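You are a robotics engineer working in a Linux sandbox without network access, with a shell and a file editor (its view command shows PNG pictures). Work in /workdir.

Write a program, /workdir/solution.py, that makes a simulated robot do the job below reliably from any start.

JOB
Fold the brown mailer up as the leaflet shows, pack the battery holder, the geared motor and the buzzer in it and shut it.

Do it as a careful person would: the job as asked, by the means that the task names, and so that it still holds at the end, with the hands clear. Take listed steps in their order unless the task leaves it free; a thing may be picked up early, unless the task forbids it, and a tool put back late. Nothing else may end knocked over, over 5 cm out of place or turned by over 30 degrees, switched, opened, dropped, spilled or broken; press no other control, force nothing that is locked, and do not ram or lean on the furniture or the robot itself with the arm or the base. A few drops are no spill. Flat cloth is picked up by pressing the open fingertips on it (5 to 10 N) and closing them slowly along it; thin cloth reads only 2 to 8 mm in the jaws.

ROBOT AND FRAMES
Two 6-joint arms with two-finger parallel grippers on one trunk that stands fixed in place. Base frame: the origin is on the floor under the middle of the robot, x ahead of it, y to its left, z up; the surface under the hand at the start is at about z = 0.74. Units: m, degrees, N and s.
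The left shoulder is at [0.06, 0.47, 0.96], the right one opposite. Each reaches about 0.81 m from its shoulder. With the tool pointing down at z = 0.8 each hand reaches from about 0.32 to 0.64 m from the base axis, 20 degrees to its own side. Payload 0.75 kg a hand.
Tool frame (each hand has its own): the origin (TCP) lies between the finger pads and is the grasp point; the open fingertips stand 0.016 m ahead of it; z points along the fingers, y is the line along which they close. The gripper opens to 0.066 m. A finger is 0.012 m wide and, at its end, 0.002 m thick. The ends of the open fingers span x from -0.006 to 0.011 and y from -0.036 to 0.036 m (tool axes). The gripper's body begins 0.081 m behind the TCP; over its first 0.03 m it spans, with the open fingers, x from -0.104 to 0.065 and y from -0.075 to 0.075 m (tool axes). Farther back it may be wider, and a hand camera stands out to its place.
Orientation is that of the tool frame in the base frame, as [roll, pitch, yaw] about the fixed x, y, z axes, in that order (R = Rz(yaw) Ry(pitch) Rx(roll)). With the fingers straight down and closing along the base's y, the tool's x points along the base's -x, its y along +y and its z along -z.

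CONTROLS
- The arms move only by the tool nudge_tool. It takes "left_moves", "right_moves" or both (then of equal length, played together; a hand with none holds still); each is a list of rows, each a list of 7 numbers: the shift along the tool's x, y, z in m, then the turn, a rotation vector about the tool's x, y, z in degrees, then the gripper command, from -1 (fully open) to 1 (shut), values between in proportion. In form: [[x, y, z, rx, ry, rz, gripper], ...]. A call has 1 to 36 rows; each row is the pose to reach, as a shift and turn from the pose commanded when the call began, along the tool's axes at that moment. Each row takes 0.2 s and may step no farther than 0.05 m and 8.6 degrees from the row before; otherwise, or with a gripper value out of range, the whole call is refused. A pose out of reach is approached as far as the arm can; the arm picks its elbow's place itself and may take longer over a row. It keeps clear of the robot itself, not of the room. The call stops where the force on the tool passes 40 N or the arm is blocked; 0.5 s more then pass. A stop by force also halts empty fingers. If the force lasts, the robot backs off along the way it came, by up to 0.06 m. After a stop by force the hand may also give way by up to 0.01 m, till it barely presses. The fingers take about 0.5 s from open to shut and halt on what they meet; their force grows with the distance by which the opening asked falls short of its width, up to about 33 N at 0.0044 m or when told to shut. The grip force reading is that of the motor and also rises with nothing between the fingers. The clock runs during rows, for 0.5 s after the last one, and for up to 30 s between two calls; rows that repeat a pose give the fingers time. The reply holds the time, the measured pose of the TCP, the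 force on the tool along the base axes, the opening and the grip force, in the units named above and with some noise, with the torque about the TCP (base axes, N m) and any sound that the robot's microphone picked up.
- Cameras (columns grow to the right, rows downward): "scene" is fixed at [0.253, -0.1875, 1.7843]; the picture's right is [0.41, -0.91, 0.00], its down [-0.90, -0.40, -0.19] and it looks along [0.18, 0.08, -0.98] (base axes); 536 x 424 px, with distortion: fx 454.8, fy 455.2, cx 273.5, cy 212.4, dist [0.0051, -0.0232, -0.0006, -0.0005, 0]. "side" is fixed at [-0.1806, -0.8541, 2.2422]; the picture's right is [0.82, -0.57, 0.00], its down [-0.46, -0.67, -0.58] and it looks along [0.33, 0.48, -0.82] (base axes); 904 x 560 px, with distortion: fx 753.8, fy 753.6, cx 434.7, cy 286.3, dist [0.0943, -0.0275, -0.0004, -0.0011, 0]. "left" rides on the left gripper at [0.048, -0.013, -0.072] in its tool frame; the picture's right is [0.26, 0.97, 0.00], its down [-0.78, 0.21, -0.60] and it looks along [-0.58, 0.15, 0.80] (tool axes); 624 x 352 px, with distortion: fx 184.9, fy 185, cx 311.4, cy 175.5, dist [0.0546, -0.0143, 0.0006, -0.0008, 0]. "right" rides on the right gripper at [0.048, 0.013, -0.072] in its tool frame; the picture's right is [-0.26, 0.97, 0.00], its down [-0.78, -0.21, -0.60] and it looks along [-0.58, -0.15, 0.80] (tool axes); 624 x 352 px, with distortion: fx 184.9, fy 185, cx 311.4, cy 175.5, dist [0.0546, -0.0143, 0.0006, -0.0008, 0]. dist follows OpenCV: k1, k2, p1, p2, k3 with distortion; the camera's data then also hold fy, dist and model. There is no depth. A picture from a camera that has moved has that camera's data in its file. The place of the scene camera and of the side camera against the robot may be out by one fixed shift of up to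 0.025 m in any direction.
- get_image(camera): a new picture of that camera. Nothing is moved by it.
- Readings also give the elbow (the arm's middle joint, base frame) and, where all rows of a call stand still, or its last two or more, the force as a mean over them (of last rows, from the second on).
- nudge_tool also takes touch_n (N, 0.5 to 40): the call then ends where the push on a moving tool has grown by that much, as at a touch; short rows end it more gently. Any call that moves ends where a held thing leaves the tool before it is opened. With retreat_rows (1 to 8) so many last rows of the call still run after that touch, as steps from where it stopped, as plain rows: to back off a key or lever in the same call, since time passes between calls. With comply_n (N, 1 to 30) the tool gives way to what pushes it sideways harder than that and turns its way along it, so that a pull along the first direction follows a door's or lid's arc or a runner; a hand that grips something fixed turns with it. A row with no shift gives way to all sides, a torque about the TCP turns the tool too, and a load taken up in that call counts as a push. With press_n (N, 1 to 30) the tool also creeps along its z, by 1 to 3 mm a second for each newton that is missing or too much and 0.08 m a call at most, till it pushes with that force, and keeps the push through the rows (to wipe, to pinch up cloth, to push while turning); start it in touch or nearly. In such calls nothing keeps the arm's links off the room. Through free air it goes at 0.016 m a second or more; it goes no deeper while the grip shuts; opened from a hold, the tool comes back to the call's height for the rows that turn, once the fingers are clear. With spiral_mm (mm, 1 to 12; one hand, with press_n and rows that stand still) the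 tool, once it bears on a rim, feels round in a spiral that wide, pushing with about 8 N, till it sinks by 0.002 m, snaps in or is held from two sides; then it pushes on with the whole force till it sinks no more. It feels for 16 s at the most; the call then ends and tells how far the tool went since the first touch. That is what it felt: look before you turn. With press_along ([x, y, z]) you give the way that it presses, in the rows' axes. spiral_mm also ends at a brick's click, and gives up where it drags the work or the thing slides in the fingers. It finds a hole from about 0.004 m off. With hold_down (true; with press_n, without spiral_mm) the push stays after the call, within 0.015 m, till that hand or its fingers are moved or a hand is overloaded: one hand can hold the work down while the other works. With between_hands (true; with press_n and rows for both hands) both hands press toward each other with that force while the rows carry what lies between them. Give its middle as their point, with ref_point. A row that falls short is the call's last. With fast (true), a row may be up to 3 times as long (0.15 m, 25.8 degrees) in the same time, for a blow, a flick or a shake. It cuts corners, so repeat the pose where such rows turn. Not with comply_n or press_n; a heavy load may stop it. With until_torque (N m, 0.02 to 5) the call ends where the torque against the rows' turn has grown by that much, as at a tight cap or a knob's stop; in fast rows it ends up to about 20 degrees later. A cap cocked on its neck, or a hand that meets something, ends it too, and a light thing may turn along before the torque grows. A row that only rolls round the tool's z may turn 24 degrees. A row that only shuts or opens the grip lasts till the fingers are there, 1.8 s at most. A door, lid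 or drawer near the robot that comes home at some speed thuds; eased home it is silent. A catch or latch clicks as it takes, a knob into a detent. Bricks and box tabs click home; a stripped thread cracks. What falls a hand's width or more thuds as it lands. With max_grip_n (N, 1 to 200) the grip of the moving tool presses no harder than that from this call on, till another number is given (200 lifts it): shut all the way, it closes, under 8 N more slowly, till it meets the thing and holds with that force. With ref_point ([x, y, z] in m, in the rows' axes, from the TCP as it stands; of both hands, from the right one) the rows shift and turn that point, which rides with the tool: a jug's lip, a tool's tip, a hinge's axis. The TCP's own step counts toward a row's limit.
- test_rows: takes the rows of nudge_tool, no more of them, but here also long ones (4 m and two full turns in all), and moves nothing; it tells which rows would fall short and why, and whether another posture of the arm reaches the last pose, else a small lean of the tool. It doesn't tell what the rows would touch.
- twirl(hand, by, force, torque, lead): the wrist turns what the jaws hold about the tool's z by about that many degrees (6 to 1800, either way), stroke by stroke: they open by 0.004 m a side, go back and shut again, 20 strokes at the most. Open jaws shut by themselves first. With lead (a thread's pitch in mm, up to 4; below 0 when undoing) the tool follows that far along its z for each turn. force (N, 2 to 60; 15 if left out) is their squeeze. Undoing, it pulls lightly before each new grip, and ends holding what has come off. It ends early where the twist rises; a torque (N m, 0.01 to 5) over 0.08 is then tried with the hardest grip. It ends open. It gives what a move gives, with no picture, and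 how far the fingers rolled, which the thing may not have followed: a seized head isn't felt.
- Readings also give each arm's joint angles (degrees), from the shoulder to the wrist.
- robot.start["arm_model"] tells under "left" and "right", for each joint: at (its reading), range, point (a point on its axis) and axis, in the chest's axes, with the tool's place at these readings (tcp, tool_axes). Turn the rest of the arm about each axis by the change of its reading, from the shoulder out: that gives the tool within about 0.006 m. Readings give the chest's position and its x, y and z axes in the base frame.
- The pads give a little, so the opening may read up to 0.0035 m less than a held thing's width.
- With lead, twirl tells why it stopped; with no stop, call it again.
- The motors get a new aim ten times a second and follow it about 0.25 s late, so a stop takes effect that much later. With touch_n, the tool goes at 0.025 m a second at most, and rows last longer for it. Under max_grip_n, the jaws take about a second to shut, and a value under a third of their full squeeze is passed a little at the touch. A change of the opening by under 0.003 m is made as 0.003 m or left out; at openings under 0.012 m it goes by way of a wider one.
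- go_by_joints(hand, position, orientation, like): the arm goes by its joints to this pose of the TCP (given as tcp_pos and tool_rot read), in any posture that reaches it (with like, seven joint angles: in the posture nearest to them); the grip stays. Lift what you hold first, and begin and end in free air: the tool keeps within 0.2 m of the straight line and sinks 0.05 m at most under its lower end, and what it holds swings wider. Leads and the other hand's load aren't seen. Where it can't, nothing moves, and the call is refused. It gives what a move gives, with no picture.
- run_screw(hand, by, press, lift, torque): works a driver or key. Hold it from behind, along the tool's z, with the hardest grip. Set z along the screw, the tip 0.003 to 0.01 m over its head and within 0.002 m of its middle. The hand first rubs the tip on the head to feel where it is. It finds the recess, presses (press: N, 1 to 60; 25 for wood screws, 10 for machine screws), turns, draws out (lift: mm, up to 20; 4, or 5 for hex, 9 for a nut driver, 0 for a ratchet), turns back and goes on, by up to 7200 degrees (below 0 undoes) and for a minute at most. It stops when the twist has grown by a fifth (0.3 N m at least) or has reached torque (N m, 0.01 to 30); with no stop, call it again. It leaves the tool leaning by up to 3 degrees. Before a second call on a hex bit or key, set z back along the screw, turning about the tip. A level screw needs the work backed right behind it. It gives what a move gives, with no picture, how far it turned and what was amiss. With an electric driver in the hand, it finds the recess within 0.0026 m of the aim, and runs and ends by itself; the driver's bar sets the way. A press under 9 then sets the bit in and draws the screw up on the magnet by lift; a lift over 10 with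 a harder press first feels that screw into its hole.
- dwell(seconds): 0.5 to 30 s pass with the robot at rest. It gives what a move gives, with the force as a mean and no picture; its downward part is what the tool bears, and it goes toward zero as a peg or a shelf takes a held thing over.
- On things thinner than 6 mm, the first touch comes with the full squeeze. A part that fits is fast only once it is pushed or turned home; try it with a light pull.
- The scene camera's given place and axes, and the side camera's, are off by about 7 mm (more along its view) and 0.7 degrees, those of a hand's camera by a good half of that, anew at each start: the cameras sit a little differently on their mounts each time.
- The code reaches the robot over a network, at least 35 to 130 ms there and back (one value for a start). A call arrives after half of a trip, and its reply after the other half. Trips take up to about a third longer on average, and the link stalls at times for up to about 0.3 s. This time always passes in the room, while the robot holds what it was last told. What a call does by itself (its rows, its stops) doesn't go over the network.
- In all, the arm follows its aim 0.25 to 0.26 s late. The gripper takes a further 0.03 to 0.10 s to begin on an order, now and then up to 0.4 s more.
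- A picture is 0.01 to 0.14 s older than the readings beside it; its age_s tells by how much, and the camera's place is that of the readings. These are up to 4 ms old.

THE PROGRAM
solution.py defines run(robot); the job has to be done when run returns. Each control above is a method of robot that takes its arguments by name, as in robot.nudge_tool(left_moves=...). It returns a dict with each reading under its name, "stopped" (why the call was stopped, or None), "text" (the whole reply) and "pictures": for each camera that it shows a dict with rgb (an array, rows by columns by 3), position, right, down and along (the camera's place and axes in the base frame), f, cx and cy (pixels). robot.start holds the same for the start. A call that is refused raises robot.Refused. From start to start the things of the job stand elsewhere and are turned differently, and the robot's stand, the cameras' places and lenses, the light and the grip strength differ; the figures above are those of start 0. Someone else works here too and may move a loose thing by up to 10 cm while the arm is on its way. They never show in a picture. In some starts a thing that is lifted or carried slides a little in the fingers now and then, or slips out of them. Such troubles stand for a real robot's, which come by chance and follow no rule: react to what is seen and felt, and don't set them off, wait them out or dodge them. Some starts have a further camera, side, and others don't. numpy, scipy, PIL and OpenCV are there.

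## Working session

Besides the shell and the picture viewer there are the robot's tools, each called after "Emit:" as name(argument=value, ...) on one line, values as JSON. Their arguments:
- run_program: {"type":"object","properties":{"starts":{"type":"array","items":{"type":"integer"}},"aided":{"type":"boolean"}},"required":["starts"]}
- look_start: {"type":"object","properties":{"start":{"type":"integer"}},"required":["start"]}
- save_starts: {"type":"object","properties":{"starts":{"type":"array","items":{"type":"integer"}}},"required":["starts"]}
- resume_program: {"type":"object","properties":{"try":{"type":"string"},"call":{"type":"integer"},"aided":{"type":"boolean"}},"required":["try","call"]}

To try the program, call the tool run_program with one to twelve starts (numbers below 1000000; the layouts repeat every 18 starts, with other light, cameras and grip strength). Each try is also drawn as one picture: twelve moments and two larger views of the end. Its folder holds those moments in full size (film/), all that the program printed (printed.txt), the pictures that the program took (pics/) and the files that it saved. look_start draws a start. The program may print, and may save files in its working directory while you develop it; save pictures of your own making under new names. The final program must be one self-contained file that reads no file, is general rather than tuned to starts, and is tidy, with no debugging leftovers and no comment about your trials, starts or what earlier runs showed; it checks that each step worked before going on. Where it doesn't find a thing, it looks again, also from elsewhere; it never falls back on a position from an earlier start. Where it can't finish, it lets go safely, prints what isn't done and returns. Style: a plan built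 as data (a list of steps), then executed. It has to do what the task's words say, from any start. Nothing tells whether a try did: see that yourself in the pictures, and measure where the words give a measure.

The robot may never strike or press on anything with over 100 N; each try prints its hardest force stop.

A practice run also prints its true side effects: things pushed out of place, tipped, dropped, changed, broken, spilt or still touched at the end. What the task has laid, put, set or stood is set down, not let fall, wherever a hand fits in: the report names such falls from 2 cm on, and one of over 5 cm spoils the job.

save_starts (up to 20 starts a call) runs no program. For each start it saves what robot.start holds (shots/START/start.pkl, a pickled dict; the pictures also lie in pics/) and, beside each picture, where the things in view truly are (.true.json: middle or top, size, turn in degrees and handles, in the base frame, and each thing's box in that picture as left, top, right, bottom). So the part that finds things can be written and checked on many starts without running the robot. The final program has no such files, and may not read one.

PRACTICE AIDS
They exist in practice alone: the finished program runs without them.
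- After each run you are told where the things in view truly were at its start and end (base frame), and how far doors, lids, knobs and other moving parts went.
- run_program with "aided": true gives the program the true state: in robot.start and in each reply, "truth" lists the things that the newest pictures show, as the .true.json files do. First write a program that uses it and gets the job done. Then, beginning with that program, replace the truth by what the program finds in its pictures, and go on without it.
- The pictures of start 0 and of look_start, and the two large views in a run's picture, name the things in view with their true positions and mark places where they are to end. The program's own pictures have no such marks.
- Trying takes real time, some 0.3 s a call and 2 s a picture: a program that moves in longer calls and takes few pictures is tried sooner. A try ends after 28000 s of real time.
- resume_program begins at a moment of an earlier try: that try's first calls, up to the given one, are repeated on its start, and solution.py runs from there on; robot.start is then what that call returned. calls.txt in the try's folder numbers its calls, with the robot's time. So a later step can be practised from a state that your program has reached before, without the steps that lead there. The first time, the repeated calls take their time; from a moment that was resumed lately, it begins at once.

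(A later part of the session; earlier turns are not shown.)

```bash
cd /workdir; cat src/80_pack.py src/90_run.py; cat dev/x1.py; cat dev/spy.py; cat dev/build.py
```

```text
# ---------------------------------------------------------------- packing

SLOT_PITCH, SLOT_Y, OVER_WALLS = 0.042, -0.006, 0.09


def gripping(place, height, width=0.0):
    """The fingertips across a thing at this place, the tool leaning a little so that its camera clears the lid."""
    T = place @ pose(ry(np.radians(172)) @ rz(np.pi), height * EZ) @ pose(p=-TIP)
    return Stop(T, width, np.zeros(6))


def covered(view, place):
    """The share of the box's floor at this place that does not show as plain card."""
    patch = Grid((-0.012, -0.008), (0.012, 0.008), 0.002)
    uv = view.project(apply(place, np.dstack([patch.points, np.full(patch.shape, 0.018)])))
    return np.nan_to_num(sample(1 - view.brown * ramp(view.yellow, 0.2, 0.14), uv)).mean()


def pack(rig, name):
    """Picks a thing up across its width and sets it down on the box's floor, lengthwise from front to back."""
    def either_way(hand, place):
        ways = [place @ pose(rz(yaw), [thing.spot, 0, 0]) for yaw in (0, np.pi)]
        easiest = rz(-OWN[hand] * np.radians(120)) @ (place[:3, 3] - SHOULDER[hand])
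        return max(ways, key=lambda T: T[:3, 0] @ easiest)

    def above(hand, place):
        if handiness(rig.B, place[None, :2, 3])[0] < -0.01:
            raise Trouble(f'the {name} lies awkwardly')
        return gripping(either_way(hand, place), 0.075)

    def choose(spots):
        handy = np.minimum(handiness(rig.B, spots), 0.025)
        if not (handy > -0.01).any():
            raise Trouble(f'there is no place from which to pick up the {name}')
        return spots[handy.argmax()]

    def still_held():
        if not thing.width - 0.007 < arm.width < 0.05:
            raise Trouble(f'the {name} is not in the fingers')

    thing = THINGS[name]
    if name not in rig.things:
        find_things(rig, [name])
    if handiness(rig.B, rig.things[name][None, :2, 3])[0] < 0:
        slide(rig, name, choose)
    hand = hover_over(rig, name, above)
    arm, place = rig.arms[hand], either_way(hand, rig.things.pop(name))
    rig.go(hand, gripping(place, 0.03, OPEN), 0.02)
    rig.settle(hand)
    rig.go(hand, gripping(place, 0.005, thing.width + 0.024), 0.006)
    rig.go(hand, [gripping(place, 0.005)] * 4, max_grip_n=20)
    still_held()
    slot = next(s * OWN[hand] for s in (1, 0, -1) if s * OWN[hand] not in rig.packed.values())

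    def over(X):
        return rig.B @ pose(rz(np.pi / 2), [X, SLOT_Y, 0])

    rig.go(hand, [gripping(place, 0.03), gripping(over(0.27 * OWN[hand]), 0.035)], 0.015)
    confirm(rig, OTHER[hand])
    still_held()
    goal = over(slot * SLOT_PITCH)
    rig.go(hand, [gripping(over(0.15 * OWN[hand]), OVER_WALLS), gripping(goal, OVER_WALLS)], 0.015)
    rig.settle(hand, 0.0015)
    rig.go(hand, gripping(goal, 0.03), 0.012)
    rig.go(hand, gripping(goal, 0.0085), 0.005)
    still_held()
    width = arm.width + 0.007
    rig.go(hand, [gripping(goal, 0.0085, width)] * 3)
    rig.go(hand, gripping(goal, OVER_WALLS, width), 0.012)
    if covered(rig.look(hand), goal) > 0.4:
        rig.packed[name] = slot
    rig.fly({hand: gripping(over(0.27 * OWN[hand]), 0.1, OPEN)})


# ---------------------------------------------------------------- the lid

def fold_wing(rig, hand):
    def at(angle, force=0, gap=0.0, out=0.0):
        give = force * np.interp(angle, [0, 20, 50, 90, 150], [0, 3, 2.5, 0, -2])
        angles = {'back': 90, 'lid': lean + give, 'right wing': angle}
        return stop(hand, rig.B, outside('right wing', angles, 0.133, 0.183, finger_gap(angle) + gap) + out * EX,
                    way(182 - 0.08 * angle, 25), push=force * frames(angles)['right wing'][:3, 2])

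    def along_front(B):
        return [post(rig, holder, EX), on_front(holder, B, 0.16, 70, 0.04, 0.12, 78),
                on_front(holder, B, 0, 84, 0.04, 0.105, 80)]

    holder = OTHER[hand]
    hold = partial(on_front, holder, X=0.01, dip=84)
    rig.fly({holder: along_front(rig.B), hand: post(rig, hand)})
    take_front(rig, holder, hold, 200)
    rig.go(holder, [hold(rig.B, lift=0.004), hold(rig.bench, lift=0.004), hold(rig.bench), hold(rig.bench, force=18)],
           0.008)
    rig.B = rig.bench
    confirm(rig, hand)
    lean = lid_lean(rig)
    sweep_flap(rig, hand, f'{hand} wing', at, 4)
    leave_front(rig, holder, hold, rig.bench)
    rig.fly({holder: along_front(rig.bench)[::-1]})
    watch(rig)


def lid_lean(rig):
    return rig.angles['back'] + rig.angles['lid'] - 90


def on_cover(name, lid, tuck, X, Y):
    return outside(name, {'back': 90, 'lid': lid, 'tuck': tuck}, X, Y)


def fold_tuck(rig):
    """Presses the tuck's edge down with the back of a finger, along the upright lid."""
    def at(lid, tuck, force=0.0, up=0.0, out=0.0):
        down = np.array([0, sind(16), -cosd(16)])
        along, across = sind(19) * down - cosd(19) * EX, cosd(19) * down + sind(19) * EX
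        tip = on_cover('tuck', lean + lid, tuck, 0.068, TUCK_END) + [out, 0, up] + 0.036 * along - 0.018 * across
        return stop(hand, rig.B, tip, along, np.cross(down, EX), push=force * down)

    hand, lean, first = lid_hand(rig), lid_lean(rig), rig.angles['tuck']
    rig.fly({hand: at(0, first, up=0.02, out=0.13)})
    confirm(rig, *HANDS)
    lean, first = lid_lean(rig), rig.angles['tuck']
    rig.fly({hand: at(0, first, up=0.015)})
    rig.expect({'lid': rig.angles['lid'], 'tuck': 57})
    rig.go(hand, [at(0, first), at(2, first + 3, 8)], 0.005)
    rig.go(hand, [at(np.interp(tuck, [15, 35], [2, 9]), tuck, np.interp(tuck, [25, 70], [11, 5.5]))
                  for tuck in np.linspace(first, 112, 13)[1:]], 0.006)
    rig.wait(1)
    rig.go(hand, [at(5, 80, 2), at(0, 50), at(0, 50, up=0.03), at(0, 50, up=0.03, out=0.16)], 0.015)
    watch(rig)


def shut_lid(rig):
    """Pinches the tuck toward the lid, steers it in behind the front wall, and presses the lid home."""
    def ridge(lid, tuck, force=0, gap=0.0, back=0.0, X=0.04):
        P, Q = on_cover('lid', lid, tuck, X, TUCK_Y - 0.031), on_cover('tuck', lid, tuck, X, TUCK_Y + 0.031)
        into, skew = np.cross(unit(P - Q), EX), np.interp(lid + tuck / 2, [30, 66, 113], [58, 45, 15])
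        return stop(hand, rig.B, (P + Q) / 2 - back * into, cosd(skew) * into - sind(skew) * EX, EX,
                    min(np.linalg.norm(P - Q) + gap, OPEN), push=-force * EZ)

    def on_top(lid, force=0, up=0.0):
        return stop(hand, rig.B, on_cover('lid', lid, 0, 0, 0.225) + up * EZ, inward(65), EX, push=-force * EZ)

    hand, lean, first = lid_hand(rig), lid_lean(rig), rig.angles['tuck']
    rig.fly({hand: [ridge(lean, first, gap=1, back=0.05, X=X) for X in (0.2, 0.14)]})
    confirm(rig, OTHER[hand])
    rig.fly({hand: ridge(lean, first, gap=1, back=0.035)})
    rig.go(hand, [ridge(lean, first, gap=1), ridge(lean + 3, first + 5, 2)], 0.008)
    rig.expect({'lid': 90, 'tuck': 88})
    rig.go(hand, [ridge(lean + 8, tuck, 5) for tuck in (80, 92, 104, 116)], 0.005)
    rig.go(hand, [ridge(lid, 116, 4) for lid in np.linspace(lean + 8, 70, 10)[1:]], 0.006)
    rig.go(hand, [ridge(72, 100, 3), ridge(72, 100, gap=0.01, back=0.04)], 0.006)
    rig.fly({hand: on_top(60, up=0.03)})
    rig.go(hand, [on_top(70, 2), on_top(80, 4), on_top(90, 5), on_top(91, 15)], 0.006)
    rig.wait(30)
    rig.go(hand, [on_top(90), on_top(90, up=0.08)])
    rig.wait(5)
    watch(rig)


# ---------------------------------------------------------------- the plan

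Step = namedtuple('Step', 'what act done')
EAR_FOLDED, TRIES = 72, 4


def folded(least, *creases):
    return lambda rig: not rig.unsure and all(rig.angles[name] >= least for name in creases)


def build_plan():
    return [
        Step('find the mailer', survey, lambda rig: rig.B is not None),
        Step('choose where to work', choose_stations, lambda rig: rig.bench is not None),
        Step('make room for folding', make_room, lambda rig: not in_the_way(rig)),
        Step('turn the blank sideways', turn_blank, lies_sideways),
        Step('raise the back wall', raise_back, folded(38, 'back')),
        Step('fold the front wall up', fold_front, folded(74, 'front')),
        Step('turn the box back', carry_to_bench, lambda rig: close(rig.B, rig.bench, 0.025, 8)),
        Step('fold the back wall up', fold_back, folded(74, 'back')),
        *(Step(f'fold the {hand} ears in', partial(fold_ears, hand=hand),
               folded(EAR_FOLDED, f'{hand} front ear', f'{hand} back ear')) for hand in ('right', 'left')),
        *(Step(f'fold the {hand} side and lock it', partial(fold_side, hand=hand),
               lambda rig, hand=hand: f'{hand} inner' in rig.locked) for hand in ('right', 'left')),
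        *(Step(f'pack the {name}', partial(pack, name=name), lambda rig, name=name: name in rig.packed)
          for name in THINGS),
        *(Step(f'fold the {hand} wing', partial(fold_wing, hand=hand), folded(80, f'{hand} wing'))
          for hand in ('right', 'left')),
        Step('fold the tuck', fold_tuck, folded(42, 'tuck')),
        Step('shut the lid', shut_lid, folded(84, 'lid'))]


def withdraw(rig):
    """Lets go, and draws both hands out of the work and aside."""
    def backed_off(arm):
        back = -0.06 * arm.tool()[:3, 2]
        return arm.shifted([max(back[0], 0), *back[1:]])

    def lifted(arm):
        T = arm.tool(arm.aim)
        inboard = max(0, radius(arm.hand, T[:3, 3] - HAND * T[:3, 2]) - 0.5)
        return arm.shifted([0, -1.5 * inboard * OWN[arm.hand], max(0, TABLE + 0.24 - T[2, 3])])

    def outboard(arm):
        return arm.shifted([0, -OWN[arm.hand] * max(0, 0.32 + OWN[arm.hand] * arm.tool()[1, 3]), 0])

    try:
        rig.retrace()
    except Trouble:
        with suppress(Trouble):
            rig.both({hand: [arm.shifted(np.zeros(3), min(arm.width + 0.025, OPEN))] * 3
                      for hand, arm in rig.arms.items()})
    for move, arm in product((backed_off, lifted, outboard), rig.arms.values()):
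        with suppress(Trouble):
            rig.fly({arm.hand: move(arm)})
    with suppress(Trouble):
        stand_aside(rig)


def execute(rig, plan):
    """Runs the steps in order, each until its check holds. Returns those that are not done."""
    for i, step in enumerate(plan):
        for _ in range(TRIES):
            try:
                step.act(rig)
            except Trouble as trouble:
                print(f'{step.what}: {trouble}')
                withdraw(rig)
                if rig.B is not None:
                    with suppress(Trouble):
                        watch(rig)
            if step.done(rig):
                break
        else:
            return plan[i:]
    return []


def run(robot):
    rig = Rig(robot)
    undone = execute(rig, build_plan())
    withdraw(rig)
    print('Not done: ' + '; '.join(step.what for step in undone) if undone else 'The mailer is packed and shut.')
def run(robot):
    global RIG
    rig, n = _U(open(RESUME, 'rb')).load(); rig.robot = Spy(robot, n); RIG = rig.robot.rig = rig
    hand=lid_side(rig); arm=rig.arms[hand]
    def at(lean, width, force=0, up=0.0, fx=0):
        return stop(hand, squared(rig.B), [TUCK_Y - 0.002, 0, 2 * MID + up], inward(88.3 + lean), width=0.064, finger=-EX, push=-force * EZ - fx*EX)._replace(width=width)
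    def show(tag):
        rig.look(hand); T=true_angles(rig.robot.truth); M=inv(rig.G@true_place(rig,'brown mailer'))@arm.tool()
        P=sorted([apply(M,TIP+s*EY*arm.width/2)[1:]*1e3 for s in (1,-1)],key=lambda p:p[0])
        return '%s:%.1f/%.1f/%.1f'%(tag,T.get('tuck'),P[0][0]-241,arm.width*1e3)
    for squeeze,press,fx in ((13,26,0),(13,26,7),(10,26,7),(17,26,0),(17,26,7),(22,28,6)):
        rig.fly({hand: at(0, OPEN, up=0.05)}); see(rig,[hand])
        rig.go(hand, at(0, OPEN, up=0.012), 0.02); rig.go(hand, at(0, OPEN, up=0.004), 0.004); rig.settle(hand, 0.0005, 3)
        rig.go(hand, [at(0, OPEN), at(0, OPEN, press)], 0.003); o=[show('down')]
        rig.go(hand, [at(0, 0, press)] * 2, max_grip_n=min(13,squeeze)); o.append(show('grip'))
        for lean in (3,6,8,10,12,14,16):
            rig.go(hand, at(lean, 0, press,fx=fx), 0.004, max_grip_n=min(13,squeeze) if lean<4 else squeeze); o.append(show(lean))
            if arm.width<0.052: break
        LOG(squeeze,press,fx,*o)
        rig.go(hand, [at(6, arm.width+0.004, 0), at(6, OPEN, up=0.04)])


# ======================================================================== dev harness (never in the final file)
import pickle, os, sys, types, inspect, traceback, time
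np.set_printoptions(precision=1, suppress=True, linewidth=200)
def LOG(*a): print(*a, file=open('log.txt', 'a'))
def _where():
    skip = ('f', '_where', 'play', 'both', 'go', 'fly', 'take', 'look', 'execute', 'run', '_run', 'act', 'see', '<listcomp>', '<module>', '<lambda>', 'wait')
    fs = [f for f in inspect.stack(0) if f.frame.f_globals is globals() and f.function not in skip]
    return '<'.join('%s:%d' % (f.function, f.lineno) for f in fs)
def true_angles(T):
    ren = {'front wall': 'front', 'back wall': 'back', 'tuck flap': 'tuck'}
    return {ren.get(n, n.replace(' wall top', ' top').replace(' wall', '').replace(' lid wing', ' wing')): t['now'] for n, t in T.items() if 'now' in t}
def short(n): return n if ' ' not in n else ''.join(w[0] for w in n.split()).upper()
class Spy:
    def __init__(s, robot, n=0): s.r = robot; s.n = n; s.start = robot.start; s.Refused = robot.Refused; s.truth = {}; s.rig = None; s.clock = 0
    def __getattr__(s, name):
        def f(**kw):
            try: r = getattr(s.r, name)(**kw)
            except s.Refused as e: LOG('   REFUSED', name, _where(), str(e)[:200]); s.n += COUNT_REFUSED; raise
            s.n += 1; s.clock = r.get('clock', s.clock)
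            if name == 'get_image':
                pickle.dump((r['pictures'][kw['camera']], r.get('truth')), open('p%03d_%s.pkl' % (s.n, kw['camera']), 'wb'))
                s.truth.update({t['name'].replace('brown mailer ', ''): {**t, 'n': s.n} for t in r.get('truth', [])})
            line = '[%d] %.0fs %s %s' % (s.n, s.clock, kw.get('camera', name[:5]), _where())
            if name != 'get_image' and s.rig:
                for h, a in s.rig.arms.items():
                    if h + '_moves' in kw or name == 'dwell' or kw.get('hand') == h:
                        a.take(r); B = s.rig.B if s.rig.B is not None else np.eye(4); p = apply(inv(B) @ a.tool(), TIP); aim = apply(inv(B) @ a.tool(a.aim), TIP)
                        line += ' | %s %s off%s F%s w%.1f' % (h[0], p * 1e3, (p - aim) * 1e3, np.round(np.array(r[h + '_ft_force']) @ B[:3, :3]).astype(int), a.width * 1e3)
            print(line, file=open('moves.txt', 'a')); print('[%d] %s' % (s.n, r['text']), file=open('texts.txt', 'a'))
            for l in r['text'].split('\n'):
                if any(w in l for w in ('sound', 'heard', 'click', 'short', 'reach', 'itself', 'stopped')): LOG('   [%d] %s: %s' % (s.n, _where(), l[:200]))
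            return r
        return f
COUNT_REFUSED = 0
def _dump(obj, path):
    m = types.ModuleType(__name__); m.__dict__.update(globals()); sys.modules[__name__] = m; pickle.dump(obj, open(path, 'wb'))
def checkpoint(rig, name):
    spy = rig.robot; rig.robot = None; fm = {h: a.finger_marks for h, a in rig.arms.items()}
    for a in rig.arms.values(): a.finger_marks = []
    _dump((rig, spy.n), name + '.pkl'); rig.robot = spy
    for h, a in rig.arms.items(): a.finger_marks = fm[h]
class _U(pickle.Unpickler):
    def find_class(s, m, n): return globals()[n] if n in globals() and not m.startswith(('numpy', 'scipy')) else super().find_class(m, n)
def xyz(B): return '(%.3f %.3f %.1f)' % (*B[:2, 3], np.degrees(heading(B)))
def true_place(rig, name):
    t = rig.robot.truth.get(name)
    return t and flat(*t.get('centre', t.get('top', t.get('middle')))[:2], np.radians(t['yaw']))
def versus(rig, name, T):
    P = true_place(rig, name)
    if P is None or rig.B is None: return ''
    if not hasattr(rig, 'G'): rig.G = rig.B @ inv(true_place(rig, 'brown mailer'))
    D = inv(rig.G @ P) @ T; tilt = rig.robot.truth[name].get('tilt', 0)
    return 'err(%.1f %.1f %.1f)' % (*D[:2, 3] * 1e3, np.degrees(heading(D))) + (' tilt%s' % tilt if tilt else '')
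_see, _fit_card, _find_thing, _plan, _covered, _register = see, fit_card, find_thing, build_plan, covered, register
FITS = []
def fit_card(*a, **k): FITS.append(_fit_card(*a, **k)); return FITS[-1]
def see(rig, hands=HANDS):
    checkpoint(rig, 's%03d' % (rig.robot.n + 1)); had = getattr(rig, 'logged', {}); FITS.clear(); t0 = time.process_time()
    try: _see(rig, hands)
    finally:
        T = true_angles(rig.robot.truth); n = rig.robot.n
        show = [c for c in CREASES if abs(rig.angles[c] - had.get(c, (0, 0))[0]) > 2.5 or abs(T.get(c, 0) - had.get(c, (0, 0))[1]) > 2.5]
        rig.logged = {**had, **{c: (rig.angles[c], T.get(c, 0)) for c in show}}
        LOG(' [%d] %s' % (n - len(hands), _where().split('<')[-1]), xyz(rig.B), versus(rig, 'brown mailer', rig.B), ','.join('%d/%d' % (f.good.sum(), f.expected.sum()) for f in FITS),
            ' '.join('%s=%.0f' % (short(c), rig.angles[c]) + ('(%.0f)' % T[c] if c in T else '') for c in show))
def register(view, B, shake):
    f = _register(view, B, shake); D = log6(inv(B) @ f.cameras[0] @ inv(view.T) @ B); print('[%d] reg %d/%d' % (RIG.robot.n, f.good.sum(), f.expected.sum()), D[:3] * 1e3, np.degrees(D[3:]), file=open('moves.txt', 'a')); return f
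def find_thing(view, name, window=WORKSPACE):
    T, s = _find_thing(view, name, window); LOG(' [%d] %s %.2f' % (RIG.robot.n, name, s), xyz(T), versus(RIG, name, T)); return T, s
def covered(*a):
    c = _covered(*a); LOG(' [%d] covered %.2f' % (RIG.robot.n, c)); return c
class Enough(BaseException): pass
def build_plan():
    def wrap(i, step):
        def act(rig):
            if i > LAST: checkpoint(rig, 'ck%02d' % i); LOG('STEP', i, 'call', rig.robot.n, '(not run)'); raise Enough
            first = not os.path.exists('ck%02d.pkl' % i)
            if first: checkpoint(rig, 'ck%02d' % i)
            LOG('STEP' if first else 'AGAIN', i, step.what, 'call', rig.robot.n, 't=%.0f' % rig.robot.clock)
            try: step.act(rig)
            except Trouble as e: LOG('   TROUBLE [%d]' % rig.robot.n, str(e)[:150], ['%s:%d' % (f.name, f.lineno) for f in traceback.extract_tb(e.__traceback__)][1:4]); raise
            if i == 0: LOG('  ', xyz(rig.B), versus(rig, 'brown mailer', rig.B), *('%s %s' % (h, np.degrees(a.flaws[12:])) for h, a in rig.arms.items()))
            if i == 1: LOG('  ', xyz(rig.sideways), xyz(rig.bench), np.round(rig.table, 2).tolist())
        return step._replace(act=act)
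    return [wrap(i, step) for i, step in enumerate(_plan())][FIRST:]
def run(robot):
    global RIG
    if RESUME: rig, n = _U(open(RESUME, 'rb')).load(); rig.robot = Spy(robot, n)
    else: rig = Rig(Spy(robot))
    RIG = rig.robot.rig = rig
    try: undone = execute(rig, build_plan())
    except Enough: return
    withdraw(rig); rig.look('scene')
    LOG('END', [s.what for s in undone][:1], 'calls', rig.robot.n, 't=%.0f' % rig.robot.clock, ' '.join('%s=%.0f' % (short(c), a) for c, a in true_angles(rig.robot.truth).items()))
    print('Not done: ' + undone[0].what if undone else 'done')
# build.py [spy [last=N] [resume=RUNPREFIX:STEP]]
import sys,glob,pickle,re
s=''.join(open(f).read() for f in sorted(glob.glob('/workdir/src/*.py')))
if sys.argv[1:]:
    o=dict(a.split('=') for a in sys.argv[2:]); res,first=None,0
    if 'resume' in o:
        r,first=o['resume'].split(':'); d=sorted(glob.glob('/workdir/runs/%s*'%r))[-1]; res='%s/ck%02d.pkl'%(d,int(first))
        print(d.split('/')[-1],re.findall(r'STEP %d .*'%int(first),open(d+'/log.txt').read()))
    s+=open('/workdir/dev/spy.py').read()+'RESUME, FIRST, LAST = %r, %d, %d\n'%(res,int(first),int(o.get('last',99)))
open('/workdir/solution.py','w').write(s); compile(s,'s','exec')
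```

```bash
cd /workdir; cat src/50_survey.py src/60_table.py
```

```text
# ---------------------------------------------------------------- looking

LOOKS = [  # the tool's tilt, its bearing and roll, and the spot looked at, ahead of the blank's middle and aside
    (10, 90, 0, 0.02, 0.08), (40, 60, 50, 0.06, 0.08), (50, 100, 100, 0.0, 0.1), (15, 130, 60, 0.0, 0.02),
    (45, 110, -20, 0.08, 0.06), (40, 25, -50, 0.1, 0.06), (15, 0, -80, 0.04, 0.08), (50, 70, 0, 0.0, 0.03)]
LIKE_ENOUGH = 0.74
EASY_POSTURE = np.radians([0, 10, 90, 0, 80, 0])
SQUARE = -np.pi / 2                # the yaw at which the lid points straight away from the robot


def hovering(rig, hand, x, aside, z, roll=0):
    """The joint angles at which a hand hangs over the table on its own side."""
    above = stop(hand, flat(x, 0, SQUARE), [aside, 0, z], -EZ, way(roll - 90, 0))
    return rig.arms[hand].joints(above.T, EASY_POSTURE)


def stand_aside(rig):
    for hand in HANDS:
        rig.jump(hand, hovering(rig, hand, 0.28, 0.6, 0.33))


def lookouts(rig):
    """Views of the whole table: the scene camera's with the arms out of its way, then those of the hands."""
    stand_aside(rig)
    yield rig.look('scene')
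    for spot, hand in product([(0.32, 0.5, 0.26, 0), (0.32, 0.34, 0.26, 50), (0.45, 0.36, 0.26, 110)], HANDS):
        rig.swing(hand, hovering(rig, hand, *spot))
        yield rig.look(hand)


def sight_fingers(view, mount, width, reach):
    """Seeks the fingers' dark outline within reach pixels of where a camera on this mount should show it."""
    outer, inner = np.array([[0.0083, width / 2 + 0.0019, TIP[2]], [-0.0014, width / 2, TIP[2]]])
    back, belly = np.array([[0.2, 0.44, -1], [-0.35, 0.1, -1]])
    core = (outer + inner + 0.02 * (back + belly)) / 2
    one = np.array([(p + t * d, d, core) for p, d in ((outer, back), (inner, belly)) for t in np.arange(1, 10) * 0.003]
                   + [(inner + t * EX, EX, core) for t in (0.0025, 0.004, 0.0055, 0.007)])
    points, ways, cores = np.moveaxis(np.r_[one, one * [1, -1, 1]], 1, 0)
    uv = view.project(points, mount)
    out = (view.project(points + 0.001 * ways, mount) - uv)[:, ::-1] * [1, -1]
    out *= (np.sign((out * (uv - view.project(cores, mount))).sum(1)) / np.linalg.norm(out, axis=1))[:, None]
    offsets = np.arange(-reach, reach + 0.01, 0.5)
    dark, before, after, bright = (sample(view.light, uv[:, None] + (offsets[:, None] + k) * out[:, None])
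                                   / np.percentile(view.light, 85) for k in (-2.5, -1, 1, 2.5))
    offset, height = peak(np.where((dark < 0.45) & (bright > 0.55), after - before, -1), offsets)
    ok = height > 0.12
    return Sighting(None, points[ok], out[ok], (uv + offset[:, None] * out)[ok], None, reach, None)


def fit_mount(arm, view):
    """Corrects a hand camera's mount by the fingers in its picture, if they show well."""
    def residual(x):
        return misses(view, arm.given_mount @ exp6(x), seen, seen.point)

    flaw = arm.flaws[6:12]
    for reach in (24, 16, 10, 6, 3):
        seen = sight_fingers(view, arm.given_mount @ exp6(flaw), arm.width, reach)
        flaw = solve(residual, flaw, FLAW_SPREAD[6:12], reach / 4)
    if (np.abs(residual(flaw)) < 0.7).sum() >= 36:
        arm.finger_marks.append((view, seen))
        arm.flaws[6:12] = flaw
        view.T = arm.tool() @ arm.mount()


def register(view, B, shake):
    """Fits a roughly known camera to the flat blank at B."""
    rough, _ = find_blank(view, heading(B) + np.radians(np.arange(-12, 13, 2)))
    fits = []
    for view.T in (view.T, B @ inv(rough) @ view.T):
        fits.append(fit_card([view], B, {}, {}, (1e-6, 1e-6), shake, (26, 18, 12, 8, 5, 3, 3)))
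    return max(fits, key=lambda fit: fit.good.sum())


def calibrate(arms, B, shots):
    """Fits both arms' flaws to the camera poses in shots, and returns the blank's place that goes with them."""
    def residual(x):
        blank, parts = B @ pose(rz(x[38]), [x[36], x[37], 0]), []
        for arm, flaws in zip(arms, x[:36].reshape(2, 18)):
            mount = arm.mount(flaws)
            parts += [weight @ log6(inv(blank) @ arm.tool(q, flaws) @ mount @ inv(camera))
                      for hand, q, camera, weight in shots if hand == arm.hand]
            parts += [misses(view, mount, seen, seen.point) for view, seen in arm.finger_marks]
        return np.concatenate(parts)

    x = np.r_[arms[0].flaws, arms[1].flaws, 0, 0, 0]
    for scale in (30, 2.5):
        x = solve(residual, x, np.r_[FLAW_SPREAD, FLAW_SPREAD, 0.015, 0.015, 0.03], scale)
    arms[0].flaws, arms[1].flaws = x[:36].reshape(2, 18)
    return B @ pose(rz(x[38]), [x[36], x[37], 0])


def looking_at(arm, B, tilt, bearing, roll, ahead, aside):
    """The joint angles for one of LOOKS, eased as far as the reach and the wrist demand."""
    tilt, bearing, roll = np.radians([tilt, OWN[arm.hand] * bearing, OWN[arm.hand] * roll])
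    spot = B[:3, 3] + [ahead, -OWN[arm.hand] * aside, 0]
    for nearer, share in sorted(product(np.arange(0, 0.8, 0.04), (1, 0.8, 0.6, 0.4)), key=lambda k: k[0] - k[1]):
        R = rz(bearing) @ ry(-tilt * share) @ rz(roll - bearing) @ ry(np.pi)
        gaze = R @ unit([-0.3, 0, 0.95])
        p = np.maximum(spot - gaze * 0.18 / max(-gaze[2], 0.7) - R @ arm.given_mount[:3, 3], [0.3, -1, TABLE + 0.09])
        p[0] = max(p[0], 0.27 + HAND * R[0, 2])
        q = arm.joints(pose(R, p + nearer * ([0.35, SHOULDER[arm.hand][1], p[2]] - p)), EASY_POSTURE)
        if within_limits(q, 0.08) and q[2] > 0.6 and q[4] > 0.35:
            return q
    raise Trouble('the mailer lies out of reach')


def survey(rig):
    """Finds the flat blank and uses it as a chart, to learn the arms' flaws and the cameras' true places."""
    arms, shots = list(rig.arms.values()), []
    for arm in arms:
        arm.flaws, arm.finger_marks = np.zeros(18), []
    for view in lookouts(rig):
        B, share = find_blank(view, np.radians(np.arange(-180, 180, 4)))
        if share > 0.45:
            break
    else:
        raise Trouble('the mailer is not to be seen')
    stand_aside(rig)
    before = rig.look('scene')
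    for arm in arms:
        aside = arm.aim
        for look in LOOKS:
            rig.swing(arm.hand, looking_at(arm, B, *look))
            view = rig.look(arm.hand)
            if len(arm.finger_marks) < 2:
                fit_mount(arm, view)
            fit = register(view, B, (0.015, 0.06))
            if fit.good.sum() > max(60, 0.7 * fit.expected.sum()):
                spread = np.linalg.inv(fit.information[-6:, -6:] + np.eye(6)) + np.diag(np.repeat([4e-4, 2e-3], 3) ** 2)
                shots.append((arm.hand, arm.q, inv(B) @ fit.cameras[0], np.linalg.inv(np.linalg.cholesky(spread))))
                B = calibrate(arms, B, shots)
        rig.swing(arm.hand, aside)
        if sum(shot[0] == arm.hand for shot in shots) < 5 or not arm.finger_marks:
            raise Trouble(f'the {arm.hand} camera got too few clear views')
    after = rig.look('scene')
    first, after.T = (register(view, B, (0.02, 0.012)).cameras[0] for view in (before, after))
    if np.abs(apply(inv(B) @ first @ inv(after.T) @ B, CORNERS) - CORNERS)[:, :2].max() > 0.004:
        raise Trouble('the mailer was moved during the survey')
    rig.scene, rig.B, rig.angles = after.T, B, dict.fromkeys(CREASES, 0.0)
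    rig.table = np.r_[find_table_edges(after, B), [(-1, 0, -apply(B, CORNERS)[:, 0].max())]]


def see(rig, hands=HANDS):
    """Finds the box and its crease angles anew, with the scene camera and the cameras of these hands."""
    def merit(fit):
        return fit.good.sum() - 0.4 * fit.expected.sum()

    views = [rig.look(camera) for camera in ('scene', *hands)]
    loose = {**dict.fromkeys(rig.unsure, 8.0), **dict.fromkeys(rig.locked, 0.3)}
    fit = fit_card(views, rig.B, rig.angles, loose)
    rough = find_box(views[0], rig.B, rig.angles)
    if not close(rough, fit.B, 0.008, 3):
        fit = max(fit, fit_card(views, rough, rig.angles, loose), key=merit)
    angles = dict(fit.angles)
    for name in rig.unsure:
        angles[name] = max([angles[name], *np.arange(0, rig.angles[name] + 25, 5)],
                           key=lambda angle: agreement(views, fit.B, {**angles, name: angle})
                           - 0.03 * abs(angle - rig.angles[name]))
    if angles != fit.angles or not close(rig.B, fit.B, 0.005, 2):
        fit = max(fit, fit_card(views, fit.B, angles, loose), key=merit)
    if fit.good.sum() < max(25, 0.45 * fit.expected.sum()):
        raise Trouble('the mailer does not look as it should')
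    rig.B, rig.angles, rig.unsure = fit.B, fit.angles, []


def confirm(rig, *hands):
    """Looks once more before a touch, since the box may have been moved while the arm was on its way."""
    believed = rig.B
    see(rig, hands)
    if not close(believed, rig.B, 0.02, 8):
        raise Trouble('the mailer is no longer where it was')


def find_things(rig, names=THINGS):
    for name in names:
        rig.things.pop(name, None)
    for view in lookouts(rig):
        for name in set(names) - set(rig.things):
            place, likeness = find_thing(view, name)
            if likeness > LIKE_ENOUGH:
                rig.things[name] = place
        if set(names) <= set(rig.things):
            return
    raise Trouble('not to be seen: ' + ', '.join(set(names) - set(rig.things)))


# ---------------------------------------------------------------- making room on the table

def squared(B):
    """The box frame turned by quarters, so that its X points to the robot's right."""
    return B @ pose(rz(-np.pi / 2 * np.round((heading(B) - SQUARE) / (np.pi / 2))))


def side_of(y):
    return 'left' if y > 0 else 'right'


def lid_side(rig):
    return side_of(rig.B[1, 1])


def margin(rig, points):
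    """How far points lie within the free part of the table."""
    return (points[..., :2] @ rig.table[:, :2].T - rig.table[:, 2]).min(-1)


def radius(hand, points):
    return np.linalg.norm(points[..., :2] - SHOULDER[hand][:2], axis=-1)


def strain(hand, W, wrists):
    """By how much the worst of a wrist's places, given with X toward its own side, is out of its range."""
    points = apply(W, [(OWN[hand] * X, Y, 0) for X, Y in wrists])
    return max(0, radius(hand, points).max() - REACH, CLEAR_OF_TRUNK - points[:, 0].min())


def station(rig, x, y, wrists, feet, one_wrist=((0.3, 0),)):
    """The squared frame nearest to x and y at which the wrists reach their places and the feet are on the table."""
    def cost(place):
        W = flat(*place)
        faults = (sum(strain(hand, W, wrists) for hand in HANDS) + min(strain(hand, W, one_wrist) for hand in HANDS)
                  + 0.5 * max(0, -margin(rig, apply(W, [(s * X, Y, 0) for X, Y in feet for s in (1, -1)])).min()))
        return 20 * faults + np.linalg.norm((place - ideal) * [1, 1, 0.2])

    ideal = np.array([x, y, SQUARE])
    shifts = product(np.arange(-0.04, 0.075, 0.005), np.arange(-0.1, 0.105, 0.01), np.radians(np.arange(-18, 19, 3)))
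    return flat(*min((ideal + shift for shift in shifts), key=cost))


BEHIND_LID = ((0.33, 0.25),)


def choose_stations(rig):
    """Where to fold the front wall, with the lid pointing to the nearer side, and where to do the rest."""
    s = OWN[lid_side(rig)]
    sideways = station(rig, 0.35, 0.05 * s, [(0.06, 0.014), (0.45, -0.04)], [(0.05, -0.05), (0.055, SIDE_END)])
    rig.sideways = sideways @ pose(rz(-s * np.pi / 2))
    rig.bench = station(rig, 0.37, 0, [(0.43, -0.02), (0.32, -0.07), (0.075, -0.11), (0, -0.035)],
                        [(0.05, -0.045), (0.16, -0.02)], BEHIND_LID)


def lid_hand(rig):
    """The hand that gets behind the lid more easily."""
    return min(('right', 'left'), key=lambda hand: strain(hand, rig.bench, BEHIND_LID))


def pressing(hand, point, height, force=0.0, toward=(0, 0)):
    """Shut fingertips over a point, set to press and drag; the tool leans as the trunk and the reach demand."""
    wrist = point + [np.interp(point[0], [0.2, 0.36], [0.09, 0]), -0.07 * OWN[hand]]
    wrist -= unit(wrist - SHOULDER[hand][:2]) * max(0, radius(hand, wrist) - REACH + 0.02)
    ahead, left = (point - wrist) / 0.215
    own = np.array([[0, -OWN[hand]], [1, 0]])
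    along = [*own @ [ahead, left], -np.sqrt(max(1 - ahead ** 2 - left ** 2, 0.3))]
    return stop(hand, flat(*point, SQUARE), height * EZ, along, push=force * np.r_[0.5 * own @ unit(toward), -1])


def drag(rig, tracks, height, force):
    """Presses each hand's fingertips on what lies at the start of its track, and draws that along."""
    def ends(i, *stages):
        return {hand: [pressing(hand, track[i], height + up, press) for up, press in stages]
                for hand, track in tracks.items()}

    rig.fly(ends(0, (0.04, 0), (0.009, 0)))
    rig.both(ends(0, (0.001, 0), (0, force)), 0.004)
    rig.both({hand: [pressing(hand, b, height, force, b - a) for a, b in zip(track, track[1:])]
              for hand, track in tracks.items()}, 0.008)
    rig.both(ends(-1, (0, force), (0.001, 0), (0.06, 0)), 0.015)


def distance_to_track(points, a, b):
    share = np.clip(((points - a) * (b - a)).sum(-1) / (((b - a) ** 2).sum(-1) + 1e-9), 0, 1)
    return np.linalg.norm(a + share[..., None] * (b - a) - points, axis=-1)


def room(rig, points):
    """How far points lie outside all that the blank and the fingers will sweep over."""
    shares = np.linspace(0, 1, 9)
    swept = [apply(between(rig.B, rig.sideways, share), CORNERS) for share in shares]
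    swept += [apply(between(rig.sideways, rig.bench, share), CORNERS[CORNERS[:, 1] < 0.13]) for share in shares]
    swept += [apply(rig.sideways, [(0, 0.35, 0)]), apply(rig.bench, [(-0.3, -0.02, 0), (0.3, -0.02, 0)])]
    hull = cv2.convexHull(np.concatenate(swept)[:, :2].astype(np.float32))
    return np.array([-cv2.pointPolygonTest(hull, tuple(map(float, point)), True) for point in points])


def handiness(B, points):
    """How far points lie within the patch from which an upright hand can pick things up beside the box at B."""
    return np.min([0.55 - np.minimum(*(radius(hand, points) for hand in HANDS)), points[:, 0] - 0.31,
                   np.abs((points - B[:2, 3]) @ B[:2, 0]) - 0.27], 0)


def free_spots(rig, name):
    """The places, nearest first, to which a thing can be slid in a straight line."""
    here = rig.things[name][:2, 3]
    spots = Grid((0.3, -0.52), (0.7, 0.53), 0.01).points.reshape(-1, 2)
    ok = (margin(rig, spots) > 0.045) & (radius(side_of(here[1]), spots) < 0.68) & (spots[:, 1] * here[1] > 0)
    for other in set(rig.things) - {name}:
        there = rig.things[other][:2, 3]
        ok &= np.linalg.norm(spots - there, axis=1) > 0.1
        ok &= distance_to_track(there, here, spots) > min(0.07, np.linalg.norm(there - here) - 0.001)
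    return spots[ok][np.argsort(np.linalg.norm(spots[ok] - here, axis=1))]


def hover_over(rig, name, above):
    """Brings a hand over a thing and looks at it from there, following if it has been moved. Returns the hand."""
    hand = side_of(rig.things[name][1, 3])
    for _ in range(3):
        believed = rig.things[name][:2, 3]
        rig.fly({hand: above(hand, rig.things[name])._replace(width=OPEN)})
        place, likeness = find_thing(rig.look(hand), name, (believed - 0.16, believed + 0.16))
        if likeness < LIKE_ENOUGH:
            break
        rig.things[name] = place
        if np.linalg.norm(place[:2, 3] - believed) < 0.02:
            return hand
    del rig.things[name]
    raise Trouble(f'the {name} is no longer where it was')


def slide(rig, name, choose):
    """Slides a thing over the table to the one of its free spots that choose picks."""
    def above(hand, place):
        return pressing(hand, place[:2, 3], 0.08)

    hand = hover_over(rig, name, above)
    place = rig.things[name]
    top = apply(place, [THINGS[name].top, 0, 0])[:2]
    drag(rig, {hand: np.linspace(top, choose(free_spots(rig, name)), 9)}, 0.018, 8)
    rig.things[name] = flat(*rig.arms[hand].tool()[:2, 3], heading(place))
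    hover_over(rig, name, above)


def in_the_way(rig):
    return [name for name in THINGS if name not in rig.things or room(rig, [rig.things[name][:2, 3]])[0] < 0.04]


def make_room(rig):
    def choose(spots):
        clear = np.minimum(room(rig, spots), 0.065)
        if not (clear > 0.045).any():
            raise Trouble('there is no room beside the mailer')
        return spots[np.argmax(clear + 0.005 * (handiness(rig.bench, spots) > 0.02))]

    find_things(rig)
    for name in sorted(in_the_way(rig), key=lambda name: -abs(rig.things[name][1, 3])):
        slide(rig, name, choose)


def turn_blank(rig):
    """Drags the flat blank round with both hands, a part of the way at a time."""
    def stage():
        share = min(1, np.radians(35) / (abs(heading(inv(rig.B) @ rig.sideways)) + 1e-9))
        return [between(rig.B, rig.sideways, k) for k in np.linspace(0, share, 7)]

    def tracks(places):
        forward = np.clip(0.28 - rig.B[0, 3], 0, 0.08)
        spots = {hand: np.clip([forward, -0.13 * OWN[hand], 0] @ places[3][:3, :3], [-0.13, -0.1, 0], [0.13, 0.11, 0])
                 for hand in HANDS}
        return {hand: [apply(B, spot)[:2] for B in places] for hand, spot in spots.items()}

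    for _ in range(6):
        rig.fly({hand: pressing(hand, track[0], 0.06) for hand, track in tracks(stage()).items()})
        confirm(rig)
        drag(rig, tracks(stage()), 2 * MID, 15)
        rig.B = stage()[-1]
        see(rig)
        if lies_sideways(rig):
            return watch(rig)


def lies_sideways(rig):
    return close(rig.B, rig.sideways, 0.012, 4)
```

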